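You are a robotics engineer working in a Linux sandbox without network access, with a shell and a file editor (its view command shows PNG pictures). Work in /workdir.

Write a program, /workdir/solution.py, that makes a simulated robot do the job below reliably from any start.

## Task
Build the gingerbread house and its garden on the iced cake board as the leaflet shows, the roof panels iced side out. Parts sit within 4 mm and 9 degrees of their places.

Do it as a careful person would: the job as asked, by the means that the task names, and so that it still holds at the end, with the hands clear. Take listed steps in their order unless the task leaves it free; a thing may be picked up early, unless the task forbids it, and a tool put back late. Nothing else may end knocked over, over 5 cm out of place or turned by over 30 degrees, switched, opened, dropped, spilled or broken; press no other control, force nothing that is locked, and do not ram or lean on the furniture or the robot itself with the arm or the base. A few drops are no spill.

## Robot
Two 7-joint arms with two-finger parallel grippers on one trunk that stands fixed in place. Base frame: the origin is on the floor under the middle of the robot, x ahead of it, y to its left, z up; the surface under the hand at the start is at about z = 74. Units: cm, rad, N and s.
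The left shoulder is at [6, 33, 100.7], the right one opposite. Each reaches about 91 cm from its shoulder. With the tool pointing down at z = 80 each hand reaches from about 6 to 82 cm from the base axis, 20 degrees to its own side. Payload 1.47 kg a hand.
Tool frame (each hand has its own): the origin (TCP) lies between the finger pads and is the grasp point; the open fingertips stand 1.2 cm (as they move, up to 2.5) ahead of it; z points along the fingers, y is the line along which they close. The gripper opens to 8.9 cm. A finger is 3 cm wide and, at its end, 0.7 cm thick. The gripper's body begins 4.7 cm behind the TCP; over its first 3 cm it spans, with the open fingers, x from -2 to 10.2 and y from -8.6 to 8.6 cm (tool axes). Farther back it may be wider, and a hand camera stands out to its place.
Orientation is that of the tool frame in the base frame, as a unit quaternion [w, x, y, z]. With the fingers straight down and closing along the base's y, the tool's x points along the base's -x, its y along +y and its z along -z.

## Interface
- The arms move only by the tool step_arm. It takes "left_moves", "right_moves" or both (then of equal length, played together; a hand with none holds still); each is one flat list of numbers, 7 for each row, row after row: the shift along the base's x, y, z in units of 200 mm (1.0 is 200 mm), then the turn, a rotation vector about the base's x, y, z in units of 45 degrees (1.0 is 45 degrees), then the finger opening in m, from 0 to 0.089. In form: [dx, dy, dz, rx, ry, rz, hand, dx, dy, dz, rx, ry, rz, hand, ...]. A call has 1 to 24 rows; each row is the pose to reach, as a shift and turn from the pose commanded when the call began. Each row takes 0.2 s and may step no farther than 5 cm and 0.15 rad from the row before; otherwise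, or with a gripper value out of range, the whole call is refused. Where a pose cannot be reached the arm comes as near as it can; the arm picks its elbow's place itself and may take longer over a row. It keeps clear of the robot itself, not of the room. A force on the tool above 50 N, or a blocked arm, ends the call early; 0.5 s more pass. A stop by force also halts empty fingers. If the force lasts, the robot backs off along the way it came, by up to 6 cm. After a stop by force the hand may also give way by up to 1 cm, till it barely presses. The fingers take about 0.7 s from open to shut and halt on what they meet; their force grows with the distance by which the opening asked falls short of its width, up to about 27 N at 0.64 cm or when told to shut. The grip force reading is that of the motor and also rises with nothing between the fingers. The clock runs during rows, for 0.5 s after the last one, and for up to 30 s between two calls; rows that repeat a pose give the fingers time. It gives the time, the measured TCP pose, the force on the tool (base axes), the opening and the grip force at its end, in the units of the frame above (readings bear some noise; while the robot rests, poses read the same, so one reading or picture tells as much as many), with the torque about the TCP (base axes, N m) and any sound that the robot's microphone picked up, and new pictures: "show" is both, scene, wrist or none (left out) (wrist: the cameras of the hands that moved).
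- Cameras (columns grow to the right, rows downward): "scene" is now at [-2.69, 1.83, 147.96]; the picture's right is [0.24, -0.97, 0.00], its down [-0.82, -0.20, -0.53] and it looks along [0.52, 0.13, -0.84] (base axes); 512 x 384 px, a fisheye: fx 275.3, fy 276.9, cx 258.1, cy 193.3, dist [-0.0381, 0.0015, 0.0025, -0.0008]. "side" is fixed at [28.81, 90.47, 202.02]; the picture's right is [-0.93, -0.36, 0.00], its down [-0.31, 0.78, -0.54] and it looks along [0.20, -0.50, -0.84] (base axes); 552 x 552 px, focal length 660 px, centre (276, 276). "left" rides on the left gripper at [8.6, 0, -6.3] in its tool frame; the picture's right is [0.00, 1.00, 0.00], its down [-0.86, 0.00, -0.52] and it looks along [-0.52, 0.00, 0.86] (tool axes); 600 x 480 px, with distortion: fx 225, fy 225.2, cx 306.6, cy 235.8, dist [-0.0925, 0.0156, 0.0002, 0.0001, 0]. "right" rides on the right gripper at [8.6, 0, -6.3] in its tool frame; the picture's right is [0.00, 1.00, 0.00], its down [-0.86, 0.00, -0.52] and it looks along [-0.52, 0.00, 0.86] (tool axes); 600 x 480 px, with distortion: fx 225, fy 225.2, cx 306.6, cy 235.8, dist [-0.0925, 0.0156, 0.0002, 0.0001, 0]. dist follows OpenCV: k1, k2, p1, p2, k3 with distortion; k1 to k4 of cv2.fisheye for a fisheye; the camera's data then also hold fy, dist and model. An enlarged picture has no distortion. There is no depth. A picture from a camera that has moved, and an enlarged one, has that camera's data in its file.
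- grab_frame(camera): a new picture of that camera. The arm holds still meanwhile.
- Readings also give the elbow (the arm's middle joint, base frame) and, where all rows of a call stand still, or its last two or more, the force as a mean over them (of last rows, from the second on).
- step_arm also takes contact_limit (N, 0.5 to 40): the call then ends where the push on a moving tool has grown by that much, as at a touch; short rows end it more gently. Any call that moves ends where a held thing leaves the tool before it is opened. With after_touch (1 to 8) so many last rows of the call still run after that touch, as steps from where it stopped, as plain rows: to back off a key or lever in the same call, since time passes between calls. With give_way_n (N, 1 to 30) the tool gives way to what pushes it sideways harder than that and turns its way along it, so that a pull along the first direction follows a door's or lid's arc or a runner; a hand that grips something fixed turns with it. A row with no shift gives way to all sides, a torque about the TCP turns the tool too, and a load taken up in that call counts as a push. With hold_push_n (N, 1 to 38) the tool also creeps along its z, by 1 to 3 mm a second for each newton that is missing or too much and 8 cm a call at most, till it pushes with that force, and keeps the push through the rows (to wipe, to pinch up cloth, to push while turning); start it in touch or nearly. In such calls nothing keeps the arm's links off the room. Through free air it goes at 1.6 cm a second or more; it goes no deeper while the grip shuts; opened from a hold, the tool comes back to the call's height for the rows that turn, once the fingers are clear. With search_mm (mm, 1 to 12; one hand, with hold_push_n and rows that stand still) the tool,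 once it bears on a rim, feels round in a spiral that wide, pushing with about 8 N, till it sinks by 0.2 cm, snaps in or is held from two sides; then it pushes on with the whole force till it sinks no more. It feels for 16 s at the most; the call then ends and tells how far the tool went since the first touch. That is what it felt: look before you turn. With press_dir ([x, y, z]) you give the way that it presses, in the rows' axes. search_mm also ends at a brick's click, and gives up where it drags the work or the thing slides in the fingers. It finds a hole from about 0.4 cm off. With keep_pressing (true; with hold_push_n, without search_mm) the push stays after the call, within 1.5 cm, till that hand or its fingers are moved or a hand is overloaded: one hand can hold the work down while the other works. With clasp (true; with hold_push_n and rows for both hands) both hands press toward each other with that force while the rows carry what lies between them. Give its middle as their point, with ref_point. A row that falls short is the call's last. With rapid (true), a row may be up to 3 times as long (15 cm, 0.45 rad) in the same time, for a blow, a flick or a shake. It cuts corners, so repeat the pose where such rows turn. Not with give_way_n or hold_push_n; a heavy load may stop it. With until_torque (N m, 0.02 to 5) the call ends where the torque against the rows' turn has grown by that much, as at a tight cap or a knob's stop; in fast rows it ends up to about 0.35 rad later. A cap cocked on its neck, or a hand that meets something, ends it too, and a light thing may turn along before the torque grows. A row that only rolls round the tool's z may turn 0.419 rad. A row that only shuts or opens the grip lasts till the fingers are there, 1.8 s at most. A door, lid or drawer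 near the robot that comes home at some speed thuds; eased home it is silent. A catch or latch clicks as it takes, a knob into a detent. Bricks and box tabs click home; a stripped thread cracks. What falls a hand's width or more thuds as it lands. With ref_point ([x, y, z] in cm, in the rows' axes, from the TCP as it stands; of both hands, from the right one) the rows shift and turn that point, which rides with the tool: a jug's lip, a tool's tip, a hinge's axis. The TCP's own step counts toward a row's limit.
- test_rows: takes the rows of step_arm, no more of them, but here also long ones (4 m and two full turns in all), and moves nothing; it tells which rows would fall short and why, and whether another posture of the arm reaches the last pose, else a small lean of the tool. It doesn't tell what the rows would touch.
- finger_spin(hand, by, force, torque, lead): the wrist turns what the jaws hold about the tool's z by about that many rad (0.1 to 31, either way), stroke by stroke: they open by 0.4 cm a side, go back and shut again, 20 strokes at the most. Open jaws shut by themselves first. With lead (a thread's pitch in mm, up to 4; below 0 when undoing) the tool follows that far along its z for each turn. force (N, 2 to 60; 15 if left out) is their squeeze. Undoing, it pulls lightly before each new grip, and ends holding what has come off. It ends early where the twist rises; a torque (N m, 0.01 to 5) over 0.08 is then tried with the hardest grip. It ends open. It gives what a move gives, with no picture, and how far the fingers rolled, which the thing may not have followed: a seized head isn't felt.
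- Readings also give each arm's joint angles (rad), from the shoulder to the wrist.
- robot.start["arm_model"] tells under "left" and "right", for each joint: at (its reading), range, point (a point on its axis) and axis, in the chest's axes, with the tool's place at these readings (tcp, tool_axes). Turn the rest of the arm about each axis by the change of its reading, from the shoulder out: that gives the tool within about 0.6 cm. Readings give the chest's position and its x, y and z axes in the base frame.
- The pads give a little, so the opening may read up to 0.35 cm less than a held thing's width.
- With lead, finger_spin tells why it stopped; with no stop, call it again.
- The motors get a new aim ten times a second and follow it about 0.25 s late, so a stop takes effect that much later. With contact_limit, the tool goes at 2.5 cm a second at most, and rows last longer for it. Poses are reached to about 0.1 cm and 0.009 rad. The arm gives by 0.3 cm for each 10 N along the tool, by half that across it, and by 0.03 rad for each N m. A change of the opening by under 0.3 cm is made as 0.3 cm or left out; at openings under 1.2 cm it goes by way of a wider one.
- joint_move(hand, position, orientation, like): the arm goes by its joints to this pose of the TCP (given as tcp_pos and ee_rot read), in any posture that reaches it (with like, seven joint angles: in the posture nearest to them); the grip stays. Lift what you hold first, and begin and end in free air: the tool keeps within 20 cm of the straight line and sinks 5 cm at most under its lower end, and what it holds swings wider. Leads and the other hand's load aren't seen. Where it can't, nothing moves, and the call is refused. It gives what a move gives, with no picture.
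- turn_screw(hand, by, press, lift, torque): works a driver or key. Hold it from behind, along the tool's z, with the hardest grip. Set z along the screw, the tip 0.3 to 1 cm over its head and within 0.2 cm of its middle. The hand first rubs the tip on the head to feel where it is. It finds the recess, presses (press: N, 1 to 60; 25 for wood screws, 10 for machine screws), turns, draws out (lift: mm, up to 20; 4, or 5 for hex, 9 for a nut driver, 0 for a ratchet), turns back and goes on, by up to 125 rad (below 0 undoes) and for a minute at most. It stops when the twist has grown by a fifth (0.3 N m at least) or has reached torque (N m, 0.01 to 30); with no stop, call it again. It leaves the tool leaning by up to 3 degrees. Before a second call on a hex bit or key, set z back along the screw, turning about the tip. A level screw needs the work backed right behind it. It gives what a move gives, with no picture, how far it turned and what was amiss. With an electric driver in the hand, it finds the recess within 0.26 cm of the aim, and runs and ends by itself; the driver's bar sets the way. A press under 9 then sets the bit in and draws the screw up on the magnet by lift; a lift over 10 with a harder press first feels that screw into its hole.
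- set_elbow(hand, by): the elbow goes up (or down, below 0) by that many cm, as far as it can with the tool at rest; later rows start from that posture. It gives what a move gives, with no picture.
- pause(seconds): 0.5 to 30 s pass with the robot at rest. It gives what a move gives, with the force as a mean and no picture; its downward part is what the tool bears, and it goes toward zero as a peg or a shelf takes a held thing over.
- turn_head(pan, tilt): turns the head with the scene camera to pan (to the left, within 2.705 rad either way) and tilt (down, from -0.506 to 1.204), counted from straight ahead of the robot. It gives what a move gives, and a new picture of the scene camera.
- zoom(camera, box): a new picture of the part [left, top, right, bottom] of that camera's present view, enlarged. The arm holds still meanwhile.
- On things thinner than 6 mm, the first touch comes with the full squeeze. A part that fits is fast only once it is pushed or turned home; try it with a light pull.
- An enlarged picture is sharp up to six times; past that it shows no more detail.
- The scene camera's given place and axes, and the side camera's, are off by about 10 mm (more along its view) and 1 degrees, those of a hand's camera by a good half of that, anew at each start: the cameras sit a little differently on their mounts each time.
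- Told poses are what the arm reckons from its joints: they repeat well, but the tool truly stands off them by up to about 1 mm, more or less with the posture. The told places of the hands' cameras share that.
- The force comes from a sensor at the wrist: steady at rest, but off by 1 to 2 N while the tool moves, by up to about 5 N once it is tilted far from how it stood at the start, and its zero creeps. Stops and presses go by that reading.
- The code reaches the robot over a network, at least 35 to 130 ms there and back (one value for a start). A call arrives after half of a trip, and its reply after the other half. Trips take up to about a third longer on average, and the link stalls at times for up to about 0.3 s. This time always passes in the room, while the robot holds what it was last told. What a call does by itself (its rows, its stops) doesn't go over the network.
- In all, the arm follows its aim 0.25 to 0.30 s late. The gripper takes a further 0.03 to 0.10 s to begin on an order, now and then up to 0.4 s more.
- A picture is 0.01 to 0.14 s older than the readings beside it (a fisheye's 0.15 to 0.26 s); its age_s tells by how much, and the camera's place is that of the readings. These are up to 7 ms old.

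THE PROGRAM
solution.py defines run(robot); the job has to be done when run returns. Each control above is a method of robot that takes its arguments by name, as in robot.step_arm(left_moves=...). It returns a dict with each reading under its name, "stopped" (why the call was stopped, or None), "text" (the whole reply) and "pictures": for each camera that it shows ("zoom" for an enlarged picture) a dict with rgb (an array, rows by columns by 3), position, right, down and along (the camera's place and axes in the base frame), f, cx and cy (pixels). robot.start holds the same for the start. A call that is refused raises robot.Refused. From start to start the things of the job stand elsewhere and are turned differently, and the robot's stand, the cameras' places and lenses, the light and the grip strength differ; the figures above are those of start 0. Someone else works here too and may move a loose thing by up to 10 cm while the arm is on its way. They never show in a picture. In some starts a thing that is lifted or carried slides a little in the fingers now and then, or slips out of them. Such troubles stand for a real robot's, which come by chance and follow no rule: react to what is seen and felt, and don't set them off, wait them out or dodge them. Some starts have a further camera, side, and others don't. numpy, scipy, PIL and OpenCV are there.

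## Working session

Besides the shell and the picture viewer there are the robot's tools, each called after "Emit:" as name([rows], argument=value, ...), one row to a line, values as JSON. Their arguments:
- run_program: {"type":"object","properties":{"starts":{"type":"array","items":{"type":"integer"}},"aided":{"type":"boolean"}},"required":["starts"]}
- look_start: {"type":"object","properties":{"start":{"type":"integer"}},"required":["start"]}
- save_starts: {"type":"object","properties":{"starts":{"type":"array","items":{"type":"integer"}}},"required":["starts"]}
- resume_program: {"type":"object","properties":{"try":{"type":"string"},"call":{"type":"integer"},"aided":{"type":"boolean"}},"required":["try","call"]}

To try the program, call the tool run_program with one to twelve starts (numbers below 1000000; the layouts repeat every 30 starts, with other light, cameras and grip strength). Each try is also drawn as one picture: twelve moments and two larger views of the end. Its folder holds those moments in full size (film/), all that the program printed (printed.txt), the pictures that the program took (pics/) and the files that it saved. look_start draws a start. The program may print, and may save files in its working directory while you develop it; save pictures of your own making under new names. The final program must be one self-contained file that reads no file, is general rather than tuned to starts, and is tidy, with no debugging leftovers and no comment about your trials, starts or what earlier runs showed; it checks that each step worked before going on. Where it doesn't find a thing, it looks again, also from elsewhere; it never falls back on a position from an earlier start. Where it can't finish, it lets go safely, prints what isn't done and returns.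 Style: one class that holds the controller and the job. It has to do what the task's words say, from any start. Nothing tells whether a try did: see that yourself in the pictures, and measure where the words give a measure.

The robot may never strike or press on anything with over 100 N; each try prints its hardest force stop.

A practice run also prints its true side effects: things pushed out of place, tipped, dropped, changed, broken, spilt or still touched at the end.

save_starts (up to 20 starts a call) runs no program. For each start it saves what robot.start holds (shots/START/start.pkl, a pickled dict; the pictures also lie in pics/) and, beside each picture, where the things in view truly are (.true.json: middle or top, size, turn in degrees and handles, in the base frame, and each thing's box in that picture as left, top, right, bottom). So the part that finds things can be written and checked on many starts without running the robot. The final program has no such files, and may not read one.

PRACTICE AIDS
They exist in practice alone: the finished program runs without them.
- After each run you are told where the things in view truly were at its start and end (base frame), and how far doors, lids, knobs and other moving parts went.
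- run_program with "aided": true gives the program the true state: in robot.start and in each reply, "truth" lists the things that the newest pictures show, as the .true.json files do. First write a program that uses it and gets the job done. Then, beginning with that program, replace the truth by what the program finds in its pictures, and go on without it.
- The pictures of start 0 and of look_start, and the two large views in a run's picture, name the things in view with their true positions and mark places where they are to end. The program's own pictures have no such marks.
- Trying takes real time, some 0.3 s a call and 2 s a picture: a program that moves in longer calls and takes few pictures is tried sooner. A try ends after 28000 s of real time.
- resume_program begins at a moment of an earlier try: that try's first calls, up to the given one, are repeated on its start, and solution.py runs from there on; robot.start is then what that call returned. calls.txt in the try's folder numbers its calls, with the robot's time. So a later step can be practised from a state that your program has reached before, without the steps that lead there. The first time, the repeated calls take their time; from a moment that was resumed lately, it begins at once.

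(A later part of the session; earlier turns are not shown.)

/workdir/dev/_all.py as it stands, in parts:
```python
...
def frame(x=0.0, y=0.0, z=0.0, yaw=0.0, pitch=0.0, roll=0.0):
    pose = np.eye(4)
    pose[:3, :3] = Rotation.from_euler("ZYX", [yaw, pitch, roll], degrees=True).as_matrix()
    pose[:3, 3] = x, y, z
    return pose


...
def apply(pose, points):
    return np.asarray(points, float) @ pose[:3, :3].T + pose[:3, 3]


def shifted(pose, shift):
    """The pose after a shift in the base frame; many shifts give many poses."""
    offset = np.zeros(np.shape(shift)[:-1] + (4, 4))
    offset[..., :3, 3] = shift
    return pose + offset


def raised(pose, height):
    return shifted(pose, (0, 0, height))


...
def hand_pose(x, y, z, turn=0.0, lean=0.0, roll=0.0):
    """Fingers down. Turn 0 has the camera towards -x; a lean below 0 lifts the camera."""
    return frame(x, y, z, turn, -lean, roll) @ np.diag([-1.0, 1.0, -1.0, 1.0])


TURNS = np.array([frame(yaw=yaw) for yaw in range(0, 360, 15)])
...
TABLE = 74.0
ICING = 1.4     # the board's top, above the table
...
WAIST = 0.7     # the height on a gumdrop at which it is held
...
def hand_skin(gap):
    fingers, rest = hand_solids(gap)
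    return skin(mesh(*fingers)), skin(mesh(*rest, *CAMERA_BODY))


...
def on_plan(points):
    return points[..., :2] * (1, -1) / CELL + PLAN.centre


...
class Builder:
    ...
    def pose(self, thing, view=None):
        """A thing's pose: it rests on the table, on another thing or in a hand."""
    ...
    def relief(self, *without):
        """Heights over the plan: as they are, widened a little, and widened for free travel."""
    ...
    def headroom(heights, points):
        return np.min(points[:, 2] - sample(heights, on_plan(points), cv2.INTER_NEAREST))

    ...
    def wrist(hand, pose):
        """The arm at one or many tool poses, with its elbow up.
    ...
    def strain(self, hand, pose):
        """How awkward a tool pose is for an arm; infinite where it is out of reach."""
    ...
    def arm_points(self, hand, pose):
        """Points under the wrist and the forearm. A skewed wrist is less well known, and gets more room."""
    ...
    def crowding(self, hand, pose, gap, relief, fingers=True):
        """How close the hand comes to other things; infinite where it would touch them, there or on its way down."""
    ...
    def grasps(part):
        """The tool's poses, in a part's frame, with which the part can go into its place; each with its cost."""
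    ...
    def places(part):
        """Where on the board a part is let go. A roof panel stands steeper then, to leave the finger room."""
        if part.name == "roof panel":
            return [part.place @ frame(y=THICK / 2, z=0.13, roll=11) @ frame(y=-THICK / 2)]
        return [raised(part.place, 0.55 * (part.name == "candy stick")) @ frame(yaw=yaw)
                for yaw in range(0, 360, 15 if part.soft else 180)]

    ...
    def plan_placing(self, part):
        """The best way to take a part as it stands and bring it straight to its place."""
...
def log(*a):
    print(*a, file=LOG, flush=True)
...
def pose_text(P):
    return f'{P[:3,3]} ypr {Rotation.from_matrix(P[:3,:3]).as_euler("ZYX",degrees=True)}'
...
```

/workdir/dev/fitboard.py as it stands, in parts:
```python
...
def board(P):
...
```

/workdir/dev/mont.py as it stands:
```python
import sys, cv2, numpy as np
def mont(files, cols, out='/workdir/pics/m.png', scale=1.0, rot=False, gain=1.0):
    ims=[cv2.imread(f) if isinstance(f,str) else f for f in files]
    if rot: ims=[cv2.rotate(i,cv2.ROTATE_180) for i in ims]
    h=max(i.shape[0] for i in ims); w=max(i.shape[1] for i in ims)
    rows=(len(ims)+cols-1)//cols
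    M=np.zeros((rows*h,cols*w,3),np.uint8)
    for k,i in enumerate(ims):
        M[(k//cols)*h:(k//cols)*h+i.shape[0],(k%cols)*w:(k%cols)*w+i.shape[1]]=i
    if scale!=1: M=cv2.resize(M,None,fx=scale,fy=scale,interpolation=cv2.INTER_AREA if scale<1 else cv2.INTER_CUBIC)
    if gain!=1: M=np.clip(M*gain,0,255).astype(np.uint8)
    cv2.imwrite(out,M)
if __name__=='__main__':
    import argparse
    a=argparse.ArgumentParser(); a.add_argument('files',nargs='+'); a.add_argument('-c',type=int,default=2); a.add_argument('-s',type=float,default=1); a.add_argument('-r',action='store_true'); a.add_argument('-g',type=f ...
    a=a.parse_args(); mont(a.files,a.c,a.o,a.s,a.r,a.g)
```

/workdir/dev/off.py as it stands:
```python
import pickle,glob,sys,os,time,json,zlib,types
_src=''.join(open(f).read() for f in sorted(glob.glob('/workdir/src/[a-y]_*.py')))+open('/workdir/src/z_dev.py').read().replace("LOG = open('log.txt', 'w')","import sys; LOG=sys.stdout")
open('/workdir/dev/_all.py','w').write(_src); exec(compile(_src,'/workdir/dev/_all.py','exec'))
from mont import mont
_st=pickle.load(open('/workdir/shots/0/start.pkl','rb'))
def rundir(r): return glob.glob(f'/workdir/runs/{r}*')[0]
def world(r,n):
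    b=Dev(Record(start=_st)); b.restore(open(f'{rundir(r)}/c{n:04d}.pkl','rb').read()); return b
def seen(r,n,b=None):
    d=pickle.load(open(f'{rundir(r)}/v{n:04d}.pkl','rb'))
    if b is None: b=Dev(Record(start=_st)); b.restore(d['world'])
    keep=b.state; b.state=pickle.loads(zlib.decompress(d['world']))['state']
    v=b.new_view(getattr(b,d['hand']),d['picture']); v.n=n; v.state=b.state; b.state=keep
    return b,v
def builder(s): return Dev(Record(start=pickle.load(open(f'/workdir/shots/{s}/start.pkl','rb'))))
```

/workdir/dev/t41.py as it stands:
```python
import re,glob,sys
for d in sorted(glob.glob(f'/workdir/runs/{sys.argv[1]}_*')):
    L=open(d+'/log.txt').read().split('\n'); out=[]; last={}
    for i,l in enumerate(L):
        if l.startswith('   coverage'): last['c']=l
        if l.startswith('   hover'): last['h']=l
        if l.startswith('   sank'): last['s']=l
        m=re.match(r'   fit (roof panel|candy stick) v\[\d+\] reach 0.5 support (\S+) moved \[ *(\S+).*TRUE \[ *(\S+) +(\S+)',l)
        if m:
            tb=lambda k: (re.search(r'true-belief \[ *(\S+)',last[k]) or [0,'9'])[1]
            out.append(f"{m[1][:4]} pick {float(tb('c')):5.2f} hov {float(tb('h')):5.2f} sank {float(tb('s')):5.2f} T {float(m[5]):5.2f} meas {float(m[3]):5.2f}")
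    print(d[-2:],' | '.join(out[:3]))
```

View /workdir/pics/m.png

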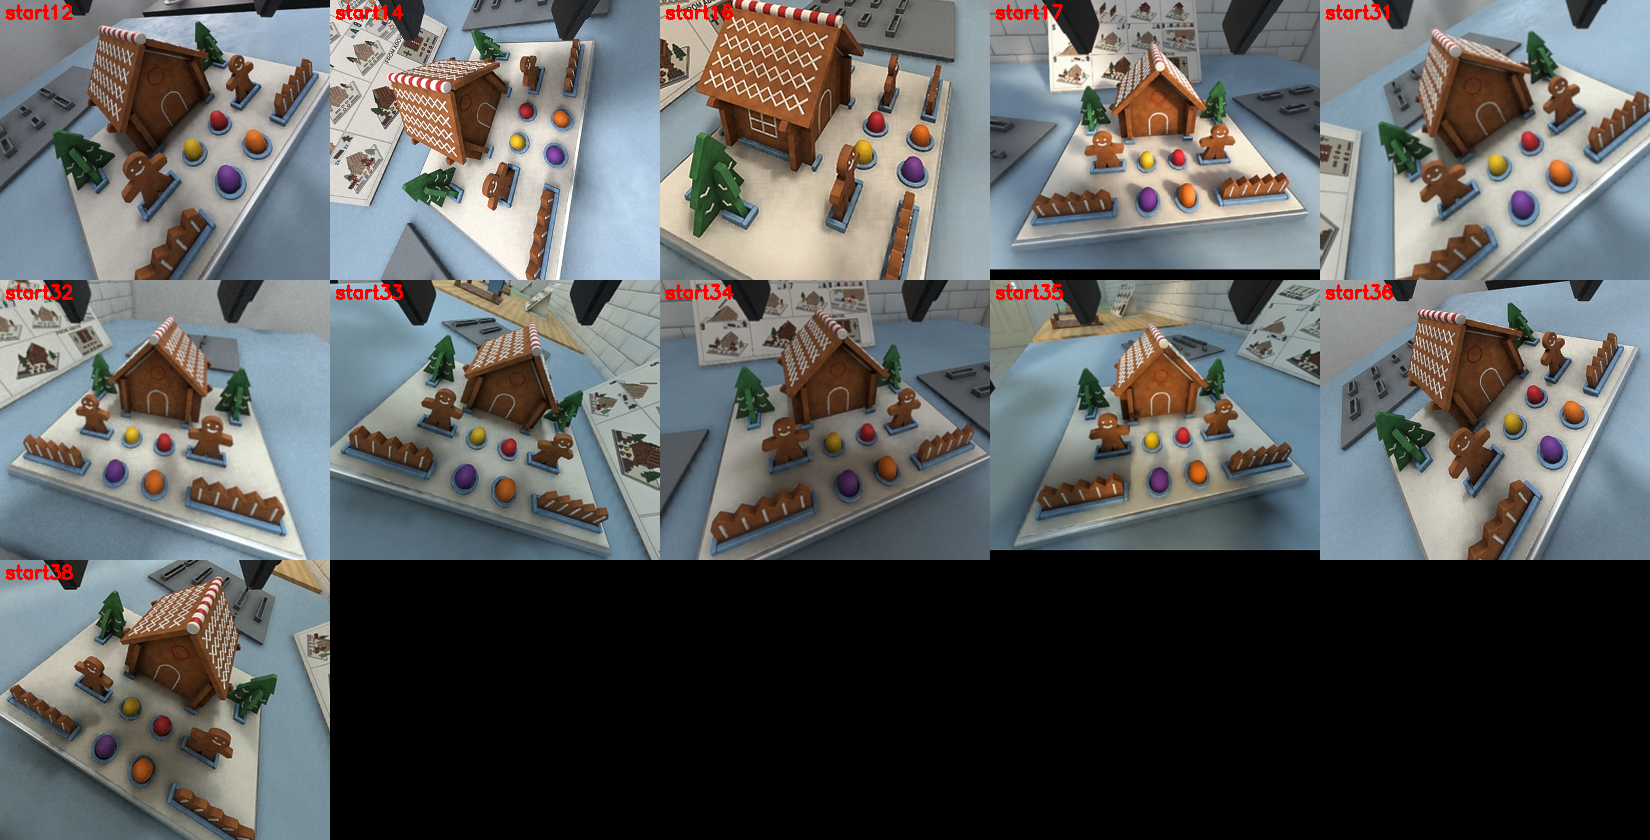

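```bash
cd /workdir/dev; cat > t60.py <<'E'
from off import *
b=world('039_start11',438); b.quiet=1
g=[p for p in b.parts if p.soft][0]
print(pose_text(b.board.local), pose_text(b.pose(g)))
rel=b.relief(g); P=b.board.local@g.place
for h in b.hands:
  for lean in range(-48,49,6):
    l=np.radians(lean); off=np.sign(lean)*1.1 if abs(lean)>10 else 0
    depth=(WAIST-0.32-1.5*abs(np.sin(l))+off*np.sin(l))/np.cos(l)
    goals=shifted(TURNS@hand_pose(0,0,WAIST,0,lean)@frame(-off,0,depth-2.5),P[None,None,:3,3]).reshape(-1,4,4)
    s=b.strain(h,goals)+b.strain(h,raised(goals,6)); c=np.array([b.crowding(h,raised(q,0.1),2.6,rel) if np.isfinite(k) else np.nan for q,k in zip(goals,s)])
    ok=np.isfinite(s)
    print(h.name,lean,round(depth,2),[(int(i*15),round(float(s[i]),1),float(round(c[i],1))) for i in np.flatnonzero(ok) if np.isfinite(c[i])], ok.sum())
print(b.plan_placing(g).cost)
for cost,gr in b.grasps(g):
  for h in b.hands:
    q=P@gr; tips,body=(apply(q,p) for p in hand_skin(2.6)); w=b.wrist(h,q)
    print(h.name,b.strain(h,q),b.strain(h,raised(q,6)),b.headroom(rel.tight,body),b.headroom(rel.wide,b.arm_points(h,q)),b.headroom(rel.tight,tips),'apart',w.apart,'pitch',w.pitch,'skew',w.skew,'twist',w.twist)
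E
python t60.py
```

```text
[48.13 10.22 74.  ] ypr [-80.61   0.     0.  ] [ 42. -11.  74.] ypr [-90.   0.   0.]
left -48 0.12 [] 10
left -42 0.15 [] 10
left -36 0.18 [] 12
left -30 0.21 [] 15
left -24 0.24 [] 19
left -18 0.27 [] 21
left -12 0.3 [] 21
left -6 0.22 [] 21
left 0 0.38 [] 21
left 6 0.22 [] 21
left 12 0.3 [] 21
left 18 0.27 [] 21
left 24 0.24 [] 20
left 30 0.21 [] 17
left 36 0.18 [] 15
left 42 0.15 [] 15
left 48 0.12 [] 15
right -48 0.12 [] 7
right -42 0.15 [] 9
right -36 0.18 [] 13
right -30 0.21 [] 18
right -24 0.24 [] 21
right -18 0.27 [] 21
right -12 0.3 [] 22
right -6 0.22 [] 22
right 0 0.38 [] 22
right 6 0.22 [] 22
right 12 0.3 [] 22
right 18 0.27 [] 22
right 24 0.24 [] 22
right 30 0.21 [] 16
right 36 0.18 [] 11
right 42 0.15 [] 9
right 48 0.12 [] 7
inf
left inf inf 2.8976932846786667 12.832031875790022 -0.2732066066357959 apart 24.523311792068156 pitch 154.47157308605733 skew 16.31709687278652 twist 149.5325900569039
right 0.5514183753798138 0.18002062338241268 2.8976932846786667 12.079742922876704 -0.2732066066357959 apart 44.43333932936925 pitch 167.7461703443611 skew 27.598447208611653 twist -115.11813194978284
left inf inf 3.167689927745073 12.368010179321274 -0.2732066066357959 apart 26.637090462351964 pitch 161.10874875139424 skew 23.74739063089092 twist 130.35682813668797
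right inf 1.9077132224396038 3.167689927745073 12.426072528801186 -0.2732066066357959 apart 41.68628320576206 pitch 159.97631627097175 skew 22.817648948110467 twist -133.22122394069112
left inf 0.9954786792948656 2.8976932846786667 11.96105780852983 -0.2732066066357959 apart 29.480773362118747 pitch 169.50624201397795 skew 28.26627343731203 twist 111.36185268080187
right inf 4.911761900833047 2.8976932846786667 12.872379820261202 -0.2732066066357959 apart 39.642039714692416 pitch 154.08713052012592 skew 15.671012686986268 twist -150.92774951208852
```

```bash
cd /workdir/dev; cat > t61.py <<'E'
from off import *
b=world('039_start11',438); b.quiet=1
g=[p for p in b.parts if p.soft][0]
rel=b.relief(g); P=b.board.local@g.place
px=on_plan(P[:3,3]).astype(int)
np.set_printoptions(precision=2,linewidth=250)
print(rel.exact[px[1]-9:px[1]+10,px[0]-9:px[0]+10]-TABLE-ICING)
for p in b.parts: print(p.name,p.done,p.loose,getattr(p.on,'name',None),None if p.local is None else b.pose(p)[:3,3],p.near)
im=np.clip((rel.exact-TABLE)*18,0,255).astype(np.uint8); cv2.imwrite('/workdir/pics/m.png',cv2.applyColorMap(im,cv2.COLORMAP_TURBO))
E
python t61.py
```

```text
[[0.   0.   0.   0.   0.   0.   0.   0.   0.   0.   0.   0.   0.   0.   0.   0.   0.   0.   0.  ]
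 [0.   0.   0.   0.   0.   0.   0.   0.   0.   0.   0.   0.   0.   0.   0.   0.   0.   0.   0.  ]
 [0.   0.   0.   0.   0.   0.   0.   0.   0.   0.   0.   0.   0.   0.   0.   0.   0.   0.   0.  ]
 [0.   0.   0.   0.   0.   0.   0.   0.   0.   0.   0.   0.   0.   0.   0.   0.   0.   0.   0.  ]
 [0.   0.   0.   0.   0.   0.   0.   0.   0.13 0.15 0.14 0.08 0.   0.   0.   0.   0.   0.   0.  ]
 [0.   0.   0.   0.   0.   0.   0.27 0.27 0.27 0.27 0.27 0.27 0.27 0.   0.   0.   0.   0.   0.  ]
 [0.   0.   0.   0.   0.   0.27 0.27 0.27 0.27 0.27 0.27 0.27 0.27 0.27 0.   0.   0.   0.   0.  ]
 [0.   0.   0.   0.   0.   0.27 0.27 0.   0.   0.   0.   0.   0.2  0.27 0.27 0.   0.   0.   0.  ]
 [0.   0.   0.   0.   0.27 0.27 0.   0.   0.   0.   0.   0.   0.   0.27 0.27 0.   0.   0.   0.  ]
 [0.   0.   0.   0.   0.27 0.27 0.   0.   0.   0.   0.   0.   0.   0.27 0.27 0.1  0.   0.   0.  ]
 [0.   0.   0.   0.   0.27 0.27 0.   0.   0.   0.   0.   0.   0.   0.27 0.27 0.09 0.   0.   0.  ]
 [0.   0.   0.   0.   0.27 0.27 0.   0.   0.   0.   0.   0.   0.   0.27 0.27 0.08 0.   0.   0.  ]
 [0.   0.   0.   0.   0.12 0.27 0.27 0.   0.   0.   0.   0.   0.16 0.27 0.21 0.   0.   0.   0.  ]
 [0.   0.   0.   0.   0.   0.27 0.27 0.27 0.   0.   0.   0.27 0.27 0.27 0.11 0.   0.   0.   0.  ]
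 [0.   0.   0.   0.   0.   0.   0.27 0.27 0.27 0.27 0.27 0.27 0.27 0.1  0.   0.   0.   0.   0.  ]
 [0.   0.   0.   0.   0.   0.   0.   0.   0.27 0.27 0.27 0.27 0.   0.   0.   0.   0.   0.   0.  ]
 [0.   0.   0.   0.   0.   0.   0.   0.   0.   0.   0.   0.   0.   0.   0.   0.   0.   0.   0.  ]
 [0.   0.   0.   0.   0.   0.   0.   0.   0.   0.   0.   0.   0.   0.   0.   0.   0.   0.   0.  ]
 [0.   0.   0.   0.   0.   0.   0.   0.   0.   0.   0.   0.   0.   0.   0.   0.   0.   0.   0.  ]]
wall True False board [51.84 15.4  75.4 ] None
wall True False board [53.31  6.52 75.4 ] None
gable True False board [56.12 11.55 75.4 ] None
gable True False board [49.02 10.37 75.4 ] None
roof panel True False board [51.55 17.12 81.45] [51.84 14.16 76.2 ]
roof panel True False board [53.59  4.8  81.45] None
candy stick True False board [52.57 10.96 87.86] None
tree foot True False board [50.78 21.81 75.4 ] None
tree foot True False board [54.37  0.11 75.4 ] None
tree top True False board [50.78 21.81 75.4 ] None
tree top True False board [54.37  0.11 75.4 ] None
yellow gumdrop False True None [ 42. -11.  74.] [ 42.  -15.   74.8]
red gumdrop False True garden rack [ 56.15 -42.43  75.  ] None
purple gumdrop False True None [ 46.98 -12.58  74.  ] None
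orange gumdrop False True None [ 42. -27.  74.] [44.92  5.69 74.8 ]
fence False False garden rack [ 58.73 -24.51  75.  ] None
fence False False garden rack [ 56.49 -35.28  75.  ] None
man False False garden rack [ 64.02 -26.12  75.  ] None
man False False garden rack [ 61.98 -35.92  75.  ] None
```

```bash
cd /workdir/dev; cat > t60.py <<'E'
from off import *
b=world('039_start11',438); b.quiet=1
g=[p for p in b.parts if p.soft][0]
rel=b.relief(g); P=b.board.local@g.place
h=b.right
for lean in (0,18,24,30):
    l=np.radians(lean); off=np.sign(lean)*1.1 if abs(lean)>10 else 0
    depth=(WAIST-0.32-1.5*abs(np.sin(l))+off*np.sin(l))/np.cos(l)
    goals=shifted(TURNS@hand_pose(0,0,WAIST,0,lean)@frame(-off,0,depth-2.5),P[None,None,:3,3]).reshape(-1,4,4)
    for i,q in enumerate(goals):
        q=raised(q,0.1); tips,body=(apply(q,p) for p in hand_skin(2.6))
        if b.headroom(rel.tight,body)>0: print(lean,i*15,np.round([b.strain(h,q),b.headroom(rel.tight,body),b.headroom(rel.wide,b.arm_points(h,q)),b.headroom(rel.tight,tips),tips[:,2].min()-TABLE-ICING],2))
E
python t60.py
```

```text
24 0 [ 0.27  3.65 13.66 -8.06  0.38]
24 15 [  2.11   3.97  13.9  -10.25   0.38]
24 30 [  5.26   0.89  14.11 -10.12   0.38]
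24 345 [ 0.    2.41 12.87 -8.85  0.38]
30 0 [ 0.96  3.8  12.61 -7.78  0.37]
30 15 [  inf  3.81 12.97 -9.96  0.37]
30 30 [   inf   3.8   13.46 -10.08   0.37]
30 45 [  inf  3.63 13.7  -9.64  0.37]
30 330 [ 0.    0.83 12.02 -9.3   0.37]
30 345 [ 0.01  3.38 12.07 -8.56  0.37]
```

```bash
cd /workdir; for s in 12 31 32 33 34 35; do echo "-- $s"; grep -v "fit \|servo\|stopped\|misplac" runs/039_start$s/log.txt | grep -B7 "TROUBLE the man did not go" | grep "hover\|sank\|searched\|stood" | cut -c1-170; done; grep -h MOVED runs/039_*/log.txt | awk '{print $3,$4}' | sort | uniq -c
```

```text
-- 12
   hover 0.61 27.6  true-belief [-0.08 -0.06 -0.47] yaw 0.2 tilt 0
   sank [ 0.08 -0.02 -0.5   0.1  -0.23  0.  ] 0.5 [1.8, -0.3, 1.0]  true-belief [-0.15 -0.08 -0.47] yaw 0.2 tilt 0
   searched [ 0.23  0.05 -0.48  0.19 -0.7  -0.46] 0.48 [-1.5, 1.5, 2.4]  true-belief [-0.07 -0.09 -0.45] yaw -0.3 tilt 1
   stood at 0.48995118596671716 0.9  true-belief [-0.08 -0.06 -0.46] yaw 0.1 tilt 0
-- 31
   hover 0.6 27.5  true-belief [ 0.03  0.04 -0.43] yaw 0.0 tilt 0
   sank [ 0.05 -0.06 -0.42  0.23 -0.01  0.13] 0.42 [-3.7, -1.2, 6.3]  true-belief [ 0.08 -0.04 -0.39] yaw 0.0 tilt 0
   searched [-0.14  0.25 -0.43  0.73  1.    0.02] 0.43 [0.3, 2.2, 5.1]  true-belief [ 0.03  0.03 -0.4 ] yaw -0.1 tilt 2
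   stood at 0.40004986228528594 1.5  true-belief [ 0.04 -0.02 -0.37] yaw -0.1 tilt 1
-- 32
   hover 0.64 28.2  true-belief [ 0.08 -0.07 -0.26] yaw 0.2 tilt 0
   sank [-0.01 -0.03 -0.86 -0.12  0.11  0.29] 0.86 [0.1, 0.5, 0.0]  true-belief [ 0.08 -0.08 -0.33] yaw 0.5 tilt 0
   stood at 0.3100000000000023 0.9  true-belief [ 0.06 -0.07 -0.28] yaw -0.1 tilt 0
-- 33
   hover 0.59 27.7  true-belief [-0.05  0.07 -0.3 ] yaw 0.2 tilt 1
   sank [ 0.07  0.02 -0.35  0.   -0.23 -0.06] 0.35 [0.0, -0.9, 0.6]  true-belief [-0.03  0.03 -0.32] yaw -0.3 tilt 0
   searched [-0.12  0.08 -0.36  0.68  1.15  0.17] 0.36 [4.8, -3.2, 2.6]  true-belief [-0.11 -0.04 -0.33] yaw -0.1 tilt 1
   stood at 0.36034934838990296 1.6  true-belief [-0.06  0.04 -0.33] yaw 0.2 tilt 1
-- 34
   hover 0.67 23.8  true-belief [-0.01 -0.08 -0.69] yaw 0.2 tilt 0
   sank [-0.02  0.03 -0.69  0.06  0.41 -0.27] 0.69 [0.0, -0.5, 0.5]  true-belief [-0.08 -0.   -0.66] yaw -0.2 tilt 1
   searched [-0.18 -0.37 -0.69 -1.82  0.89  0.14] 0.69 [3.7, -1.8, 2.7]  true-belief [-0.04 -0.03 -0.66] yaw 0.2 tilt 3
   stood at 0.6700919018278313 1.0  true-belief [-0.08  0.03 -0.64] yaw -0.2 tilt 1
-- 35
   hover 0.64 28.1  true-belief [-0.2  -0.07 -0.09] yaw -0.1 tilt 5
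   sank [ 0.11 -0.02 -0.61  0.21 -0.06  0.19] 0.62 [-1.3, -1.1, 0.5]  true-belief [-0.15 -0.16 -0.09] yaw -0.2 tilt 5
   searched [-0.42  0.21 -0.77  1.75 -0.18 -0.24] 0.67 [-0.1, -1.7, 2.7]  true-belief [-0.2  -0.09 -0.04] yaw 0.1 tilt 5
   stood at 0.17981999274664417 0.9  true-belief [-0.2  -0.09 -0.05] yaw 0.1 tilt 5
      1 candy stick
     11 gable 2
     11 gable 3
      3 roof panel
      7 tree foot
      4 wall 0
      2 wall 1
```

```bash
cd /workdir; echo 33; grep -B12 "TROUBLE the board is not" runs/039_start33/log.txt | cut -c1-190; for s in 33 38; do echo "-- $s";  grep -v "fit \|servo\|stopped\|misplac" runs/039_start$s/log.txt | grep -B3 -A5 "TROUBLE no way to bring the roof" | cut -c1-170; grep -m1 layout runs/039_start$s/log.txt; done; echo 32; grep -v "fit \|servo\|stopped\|misplac" runs/039_start32/log.txt | grep -B4 -A14 "TROUBLE no way to place the man" | cut -c1-170
```

```text
33
cwd /workdir/runs/039_start33
   strength 23.0
   fit board v[7] reach 2.0 support 0.27 moved [ 0.18 -1.12  1.87  0.44 -0.3  -0.11]  true-belief [-0.09  0.61 -1.87] yaw 0.1 tilt 0
   fit board v[7] reach 2.0 support 0.21 moved [-0.22  1.3   1.99 -0.16 -0.25 -0.38]  true-belief [ 0.07  6.21 -1.98] yaw 0.4 tilt 0
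TROUBLE the board is not to be found
-- 33
   verify roof panel 0.73 0.99 False  TRUE [ 0.08 -0.   -0.02] true-belief [ 0.07 -0.02  0.03] yaw 0.1 tilt 45
   verify roof panel 0.98 0.93 False  TRUE [ 0.08 -0.   -0.02] true-belief [ 0.21 -0.29  0.09] yaw -0.0 tilt 45
== #269 t=691 cpu=103 real=1052 put roof panel
TROUBLE no way to bring the roof panel to its place
== #269 t=691 cpu=103 real=1052 trouble
   layout [('board', array([-1.5, -1.5,  0. ]))]
   pinch -0.1799999999999926 [-1.1, -0.2, 1.0]
   slid [3.3, 4.9, 0.5] -0.06999999999999318
   icing -1 0.7291698813438415 284
   layout [('garden rack', array([ 0., -9.,  0.])), ('board', array([-21., -15.,   0.])), ('house rack', array([-6. , -1.5,  0. ]))]
-- 38
   verify roof panel 0.68 0.93 False  TRUE [-0.01  0.13 -0.02] true-belief [0.08 0.2  0.19] yaw -0.9 tilt 45
   verify roof panel 0.95 0.89 False  TRUE [-0.01  0.13 -0.02] true-belief [ 0.15 -0.16  0.21] yaw -0.4 tilt 45
== #215 t=550 cpu=72 real=849 put roof panel
TROUBLE no way to bring the roof panel to its place
== #215 t=550 cpu=72 real=850 trouble
   layout [('board', array([ 0. , -1.5,  0. ]))]
   pinch -0.23000000000000398 [0.0, 0.0, 1.6]
   slid [-0.9, 6.2, 3.2] -0.1799999999999926
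   icing -1 0.6935552358627319 230
   layout [('garden rack', array([-6., -6.,  0.])), ('board', array([-12. ,  -7.5,   0. ])), ('house rack', array([-7.5,  0. ,  0. ]))]
32
   stood at 0.3100000000000023 0.9  true-belief [ 0.06 -0.07 -0.28] yaw -0.1 tilt 0
   gripped 0 0.64 28.2
TROUBLE the man did not go into its place
== #577 t=1377 cpu=151 real=2210 trouble
TROUBLE no way to place the man
== #577 t=1377 cpu=151 real=2210 trouble
   stood at 0.020343405015012195 0.0  true-belief [ 0.05 -0.09  0.01] yaw 0.1 tilt 1
   layout []
   expected 0.79 0.85
   plan 4.2 right [38.19 22.88 74.  ] ypr [15.67 -0.09  0.12] [0.  0.  5.6] ypr [ -0.   0. 180.]
   coverage 0.9  true-belief [-0.04 -0.13  0.02] yaw 0.0 tilt 0
   gripped 0 0.64 27.3
   hover 0.64 28.1  true-belief [-0.12 -0.08 -0.05] yaw 0.1 tilt 1
   sank [ 0.05  0.01 -0.04  0.12 -0.11 -0.06] 0.04 [2.2, -0.1, 2.0]  true-belief [-0.14 -0.01 -0.02] yaw 0.2 tilt 0
   verify man 0.85 0.81 False  TRUE [ 0.04 -0.02  0.03] true-belief [0.19 0.11 0.06] yaw -0.1 tilt 0
== #617 t=1472 cpu=159 real=2353 put man
   verify wall 0.97 0.99 False  TRUE [-0.11  0.09 -0.  ] true-belief [0.06 0.03 0.  ] yaw 0.5 tilt 0
   verify wall 0.0 0.98 True  TRUE [-0.13  0.04 -0.  ] true-belief [ 0.21  0.04 -0.  ] yaw 0.1 tilt 0
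   verify gable 0.55 0.71 False  TRUE [-0.06  0.09 -0.  ] true-belief [0.21 0.23 0.07] yaw 2.1 tilt 0
```

```bash
cd /workdir/dev; cat > t62.py <<'E'
from off import *
for r,n in (('039_start33',269),('039_start38',215)):
    b=world(r,n); b.quiet=1
    p=next(p for p in b.parts if not p.done); h=b.left; rel=b.relief(p)
    print(r,p.name,pose_text(b.board.local),pose_text(b.pose(p)))
    for cost,gr in b.grasps(p):
        q=b.pose(p)@gr; print(' pick',b.strain(h,q),b.strain(h,raised(q,6)),b.crowding(h,q,3.0,rel))
        for pl in b.places(p):
            q=b.board.local@pl@gr; w=b.wrist(h,q); tips,body=(apply(q,x) for x in hand_skin(2.0))
            print('   place',b.strain(h,q),b.strain(h,raised(q,3.8)),b.crowding(h,q,2.0,rel,False),{k:round(float(v),1) for k,v in vars(w).items() if np.ndim(v)==0},round(b.headroom(rel.tight,body),1),round(b.headroom(rel.wide,b.arm_points(h,q)),1))
E
python t62.py
```

```text
039_start33 roof panel [48.25  1.83 74.  ] ypr [-0.  0.  0.] [60.85 49.5  75.  ] ypr [-111.45    0.      0.  ]
 pick 0.0 0.0 0.0
   place inf 0.611261785499963 1.6881543688497231 {'stretch': 33.7, 'apart': 33.3, 'pitch': 153.2, 'bend': 7.4, 'skew': 21.8, 'twist': 53.6} 1.0 13.2
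 pick 0.43536516042893336 0.43536516042893336 0.0
   place inf 0.9357346465006149 1.6881543688497231 {'stretch': 33.7, 'apart': 33.3, 'pitch': 153.2, 'bend': 7.4, 'skew': 21.8, 'twist': -126.4} 1.0 13.2
039_start38 roof panel [49.88  1.06 74.  ] ypr [-6.46  0.    0.  ] [60.   43.92 75.  ] ypr [-103.95    0.      0.  ]
 pick 0.0 0.0 0.0
   place inf 0.6956382449591993 1.7869245104512856 {'stretch': 35.1, 'apart': 34.8, 'pitch': 150.4, 'bend': 4.7, 'skew': 17.5, 'twist': 62.1} 1.0 13.6
 pick 0.0003756487460957041 0.0003756487460957041 0.0
   place inf 0.7163962680793707 1.7869245104512856 {'stretch': 35.1, 'apart': 34.8, 'pitch': 150.4, 'bend': 4.7, 'skew': 17.5, 'twist': -117.9} 1.0 13.6
```

```bash
cd /workdir; grep "MOVED \(candy\|roof\)" runs/039_*/log.txt | cut -c1-120; cd dev; python t41.py 039 | tail -14; cat > t63.py <<'E'
import glob,re,sys,numpy as np
for d in sorted(glob.glob(f'/workdir/runs/{sys.argv[1]}_*')):
    L=open(d+'/log.txt').read()
    g=[(float(a),float(b),float(c)) for a,b,c in re.findall(r'gripped (\S+) (\S+) (\S+)',L) if float(a)>0]
    v=re.findall(r'verify (\w+(?: \w+)?) \S+ \S+ \S+ +TRUE \[([^\]]*)\]',L)[-15:]
    e=[(round(float(np.linalg.norm(np.array(x.split(),float))),2),n) for n,x in v]
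    print(d[-7:],re.search(r'strength (\S+)',L)[1],[c for a,b,c in g][:9],sorted(e)[-2:])
E
python t63.py 039
```

```text
runs/039_start14/log.txt:   #521 MOVED roof panel 4 [0.2  0.01 0.  ]
runs/039_start31/log.txt:   #295 MOVED roof panel 4 [0.19 0.12 0.  ]
runs/039_start31/log.txt:   #676 MOVED candy stick 6 [ 0.09  0.11 -0.1 ]
runs/039_start36/log.txt:   #214 MOVED roof panel 4 [ 0.21 -0.09  0.  ]
11 roof pick -0.14 hov -0.17 sank -0.09 T  0.13 meas  0.05 | roof pick -0.14 hov -0.17 sank -0.09 T  0.13 meas -0.05 | roof pick -0.14 hov -0.17 sank -0.09 T  0.13 meas  0.00
12 roof pick  0.09 hov -0.05 sank -0.10 T  0.09 meas  0.14 | roof pick  0.09 hov -0.05 sank -0.10 T  0.09 meas -0.04 | roof pick  0.09 hov -0.05 sank -0.10 T  0.09 meas  0.00
14 roof pick -0.10 hov  0.12 sank  0.11 T -0.17 meas  0.25 | roof pick -0.10 hov  0.12 sank  0.11 T -0.17 meas  0.15 | roof pick -0.10 hov  0.12 sank  0.11 T -0.17 meas -0.13
16 roof pick -0.06 hov -0.02 sank -0.07 T  0.24 meas -0.13 | roof pick -0.06 hov -0.02 sank -0.07 T  0.24 meas  0.19 | roof pick -0.06 hov -0.02 sank -0.07 T  0.24 meas -0.00
17 roof pick -0.07 hov -0.11 sank -0.10 T -0.06 meas  0.11 | roof pick -0.07 hov -0.11 sank -0.10 T -0.06 meas  0.26 | roof pick -0.07 hov -0.11 sank -0.10 T -0.06 meas -0.04
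31 roof pick  0.22 hov  0.31 sank  0.28 T -0.27 meas  0.38 | roof pick  0.22 hov  0.31 sank  0.28 T -0.27 meas -0.06 | roof pick  0.22 hov  0.31 sank  0.28 T -0.27 meas -0.34
32 roof pick -0.07 hov -0.00 sank -0.05 T  0.31 meas -0.14 | roof pick -0.07 hov -0.00 sank -0.05 T  0.31 meas -0.05 | roof pick -0.07 hov -0.00 sank -0.05 T  0.31 meas -0.00
33 roof pick  0.13 hov  0.19 sank  0.21 T -0.00 meas  0.05 | roof pick  0.13 hov  0.19 sank  0.21 T -0.00 meas  0.11 | roof pick  0.13 hov  0.19 sank  0.21 T -0.00 meas -0.12
34 roof pick  0.03 hov -0.03 sank -0.04 T -0.01 meas  0.14 | roof pick  0.03 hov -0.03 sank -0.04 T -0.01 meas  0.07 | roof pick  0.03 hov -0.03 sank -0.04 T -0.01 meas -0.01
35 roof pick -0.05 hov  0.02 sank  0.04 T -0.02 meas  0.05 | roof pick -0.05 hov  0.02 sank  0.04 T -0.02 meas  0.16 | roof pick -0.05 hov  0.02 sank  0.04 T -0.02 meas -0.00
36 roof pick  0.07 hov -0.02 sank  0.02 T -0.02 meas  0.08 | roof pick  0.07 hov -0.02 sank  0.02 T -0.02 meas  0.06 | roof pick  0.07 hov -0.02 sank  0.02 T -0.02 meas -0.00
38 roof pick -0.01 hov  0.02 sank  0.01 T  0.13 meas -0.08 | roof pick -0.01 hov  0.02 sank  0.01 T  0.13 meas  0.11 | roof pick -0.01 hov  0.02 sank  0.01 T  0.13 meas -0.04
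start11 22.6 [6.9, 6.9, 5.8, 5.4, 5.6, 5.7, 4.8, 5.8, 5.7] [(0.18, 'tree foot'), (0.18, 'tree top')]
start12 22.8 [6.7, 4.4, 5.9, 8.0, 6.0] [(0.12, 'roof panel'), (0.13, 'tree top')]
start14 22.9 [15.6, 6.8, 5.1, 6.7, 5.6, 5.8, 6.1] [(0.1, 'tree foot'), (0.15, 'roof panel')]
start16 19.5 [6.8, 5.3, 4.6, 6.0, 6.8] [(0.15, 'tree top'), (0.27, 'roof panel')]
start17 22.5 [6.3, 4.3, 5.6, 5.9, 5.0] [(0.14, 'fence'), (0.14, 'tree foot')]
start31 20.1 [6.2, 6.8, 16.5, 5.0, 5.5, 6.2, 6.9, 5.0] [(0.18, 'candy stick'), (0.24, 'roof panel')]
start32 22.7 [7.1, 5.0, 5.6, 7.6] [(0.13, 'tree top'), (0.16, 'gable')]
start33 23.0 [4.8, 5.1, 4.2, 4.3, 4.4, 5.6, 5.3] [(0.14, 'gable'), (0.14, 'tree top')]
start34 16.9 [7.5, 6.6, 6.1, 4.3, 6.8, 6.1] [(0.15, 'man'), (0.21, 'tree top')]
start35 22.3 [6.2, 6.5, 5.8, 5.2, 5.3] [(0.18, 'tree foot'), (0.18, 'tree top')]
start36 23.1 [3.9, 4.9, 5.6, 5.8] [(0.15, 'roof panel'), (0.16, 'fence')]
start38 22.4 [4.1, 6.5, 4.9, 3.8, 5.7, 4.3] [(0.19, 'gable'), (0.23, 'roof panel')]
```

```bash
cd /workdir; for s in 14 31; do grep -v "servo\|misplac" runs/039_start$s/log.txt | grep -B6 -A8 "gripped .* 1[56]\.[0-9]$" | grep -v "^--" | grep -B6 -A8 "gripped 1" | cut -c1-190; echo; done; cat dev/gr.py
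```

```text
   fit yellow gumdrop v[315, 318] reach 0.45 support 0.53 moved [  0.46  -0.05   0.18  -5.73 -26.18  -0.  ] 
   fit yellow gumdrop v[315, 318] reach 0.45 support 0.52 moved [  0.51   0.1   -0.04  -7.12 -24.16  -0.  ] 
   fit yellow gumdrop v[315, 318] reach 0.45 support 0.90 moved [  0.06  -0.12   0.03 -13.89   1.85   0.  ] 
   ferry 0.5 right 3.0 [-2.07  0.12  0.44] ypr [101.43  45.99  95.65] [ 40.6  -25.36  74.92] ypr [-42.35  85.16 168.75]
   fit yellow gumdrop v[320] reach 0.5 support 1.00 moved [-0.    0.01  0.01 -0.98  0.    0.  ] 
   coverage 0.99 
   gripped 1.4661572052401746 2.04 15.6
   #325 stopped: stopped in row 5 (right hand): the held thing left the tool; the commanded pose is now the
TROUBLE the yellow gumdrop has slipped out of the fingers
== #326 t=814 cpu=104 real=1262 trouble
   fit yellow gumdrop v[330, 333] reach 0.45 support 0.29 moved [ 0.11 -0.06  0.    0.    0.    0.  ] 
   fit yellow gumdrop v[330, 333] reach 0.45 support 0.33 moved [ 0.05  0.05  0.03  9.88 -1.37  0.  ] 
   fit yellow gumdrop v[330, 333] reach 0.45 support 0.35 moved [-0.   -0.11  0.02 -5.59 -0.    0.  ] 
   fit yellow gumdrop v[330, 333] reach 0.45 support 0.42 moved [-0.    0.16  0.05 15.46 -0.    0.  ] 
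   fit yellow gumdrop v[330, 333] reach 0.45 support 0.74 moved [  0.    -0.35   0.24 -29.36   0.    -0.  ] 

   fit orange gumdrop v[94, 96] reach 0.45 support 0.35 moved [ 0.   -0.2   0.07 -8.89  0.   -0.  ] 
   fit orange gumdrop v[94, 96] reach 0.45 support 0.38 moved [-0.    0.18  0.11 19.08 -0.   -0.  ] 
   fit orange gumdrop v[94, 96] reach 0.45 support 0.81 moved [  0.    -0.43   0.2  -34.23   0.    -0.  ] 
   ferry 0.5 left 3.0 [-1.88  0.21  0.49] ypr [-101.66  -40.08  -81.64] [40.63 36.7  74.89] ypr [-60.    87.   145.77]
   fit orange gumdrop v[101] reach 0.5 support 1.00 moved [ 0.    0.04  0.    1.94 -0.   -0.  ] 
   coverage 0.99 
   gripped 1.4266169154228856 2.08 16.5
   set down -0.04851778467197221 
   fit board v[118] reach 0.6 support 0.93 moved [ 0.06 -0.04  0.06 -0.26 -0.11  0.11]  true-belief [-0.06  0.11 -0.05] yaw -0.0 tilt 0
   #121 stopped: stopped in row 10 (left hand): the force on the tool changed by as much as was asked; the 
   pinch -0.1599999999999966 [-0.5, 0.1, 0.4]
   slid [3.8, 2.5, 0.8] -0.01999999999999602
   fit board v[131] reach 0.6 support 0.89 moved [ 0.01 -0.04 -0.09 -0.22 -0.28  0.02]  true-belief [-0.09  0.09 -0.02] yaw 0.1 tilt 0
   fit house rack v[135] reach 0.6 support 0.75 moved [-0.16  0.17 -0.16  0.08  0.03 -0.1 ] 
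   #138 stopped: stopped in row 9 (left hand): the force on the tool changed by as much as was asked; the c

import pickle,sys,glob
def trace(r):
    f=open(glob.glob(f'/workdir/runs/{r}*')[0]+'/trace.pkl','rb'); out=[]
    while True:
        try: out.append(pickle.load(f))
        except EOFError: return out
if __name__=='__main__':
    for e in trace(sys.argv[1]):
        if int(sys.argv[2])<=e['n']<=int(sys.argv[3]):
            k=[a for a in e['args'] if a.endswith('moves')]
            if not k: continue
            h=k[0].split('_')[0]; s=e['state']
            print(e['n'],h[0],len(e['args'][k[0]])//7,round(e['args'][k[0]][-1]*100,2),'open',s[h+'_opening'],'F',s[h+'_grasp_force'],s[h+'_contact_force'],round(s[h+'_tcp_pos'][2],2),(s['stopped'] or '')[:60])
```

```bash
cd /workdir/dev; python gr.py 039_start14 319 326; python gr.py 039_start31 100 112; python - <<'E'
import cv2,numpy as np
fs=['039_start14/v0318.jpg','039_start14/v0320.jpg','039_start31/v0096.jpg','039_start31/v0101.jpg']
ims=[cv2.resize(cv2.imread('/workdir/runs/'+f),(600,480)) for f in fs]
cv2.imwrite('/workdir/pics/m.png',np.vstack([np.hstack(ims[:2]),np.hstack(ims[2:])]))
E
```

```text
319 r 9 3.0 open 3.0 F 0.2 [-0.1, -0.2, -0.4] 83.82 
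321 r 4 3.0 open 3.0 F 0.1 [0.2, -0.1, -0.3] 81.3 
322 r 14 3.0 open 3.0 F 0.0 [0.0, -0.2, 0.0] 76.88 
323 r 2 2.35 open 2.32 F 0.0 [0.0, -0.3, -0.1] 76.89 
324 r 2 1.47 open 2.04 F 15.6 [0.1, 0.0, 0.0] 76.89 
325 r 5 1.47 open 1.37 F 0.1 [0.2, -0.1, -0.2] 78.87 stopped in row 5 (right hand): the held thing left the tool;
326 r 2 3.0 open 2.97 F 0.1 [-0.1, 0.0, -0.4] 78.87 
100 l 5 3.0 open 2.95 F 0.1 [-0.3, 0.0, 0.0] 83.74 
102 l 4 3.0 open 2.95 F 0.1 [-0.3, 0.1, 0.0] 81.29 
103 l 14 3.0 open 2.95 F 0.1 [-0.2, -0.1, 0.1] 76.78 
104 l 2 2.35 open 2.35 F 0.1 [-0.2, 0.0, 0.2] 76.77 
105 l 2 1.43 open 2.08 F 16.0 [-0.1, 0.1, 0.1] 76.77 
106 l 2 1.43 open 2.08 F 16.5 [-0.1, 0.0, 0.1] 76.77 
107 l 5 1.43 open 2.08 F 15.8 [0.0, -0.2, -0.2] 78.7 
109 l 24 1.43 open 2.08 F 16.1 [0.0, 0.0, -0.3] 84.68 
110 l 21 1.43 open 2.08 F 16.3 [-0.1, 0.1, 0.0] 80.74 
111 l 17 1.43 open 2.08 F 16.8 [0.0, 0.0, 0.1] 78.35 
112 l 12 1.43 open 2.08 F 16.2 [-0.2, -0.1, 0.0] 76.73 
```

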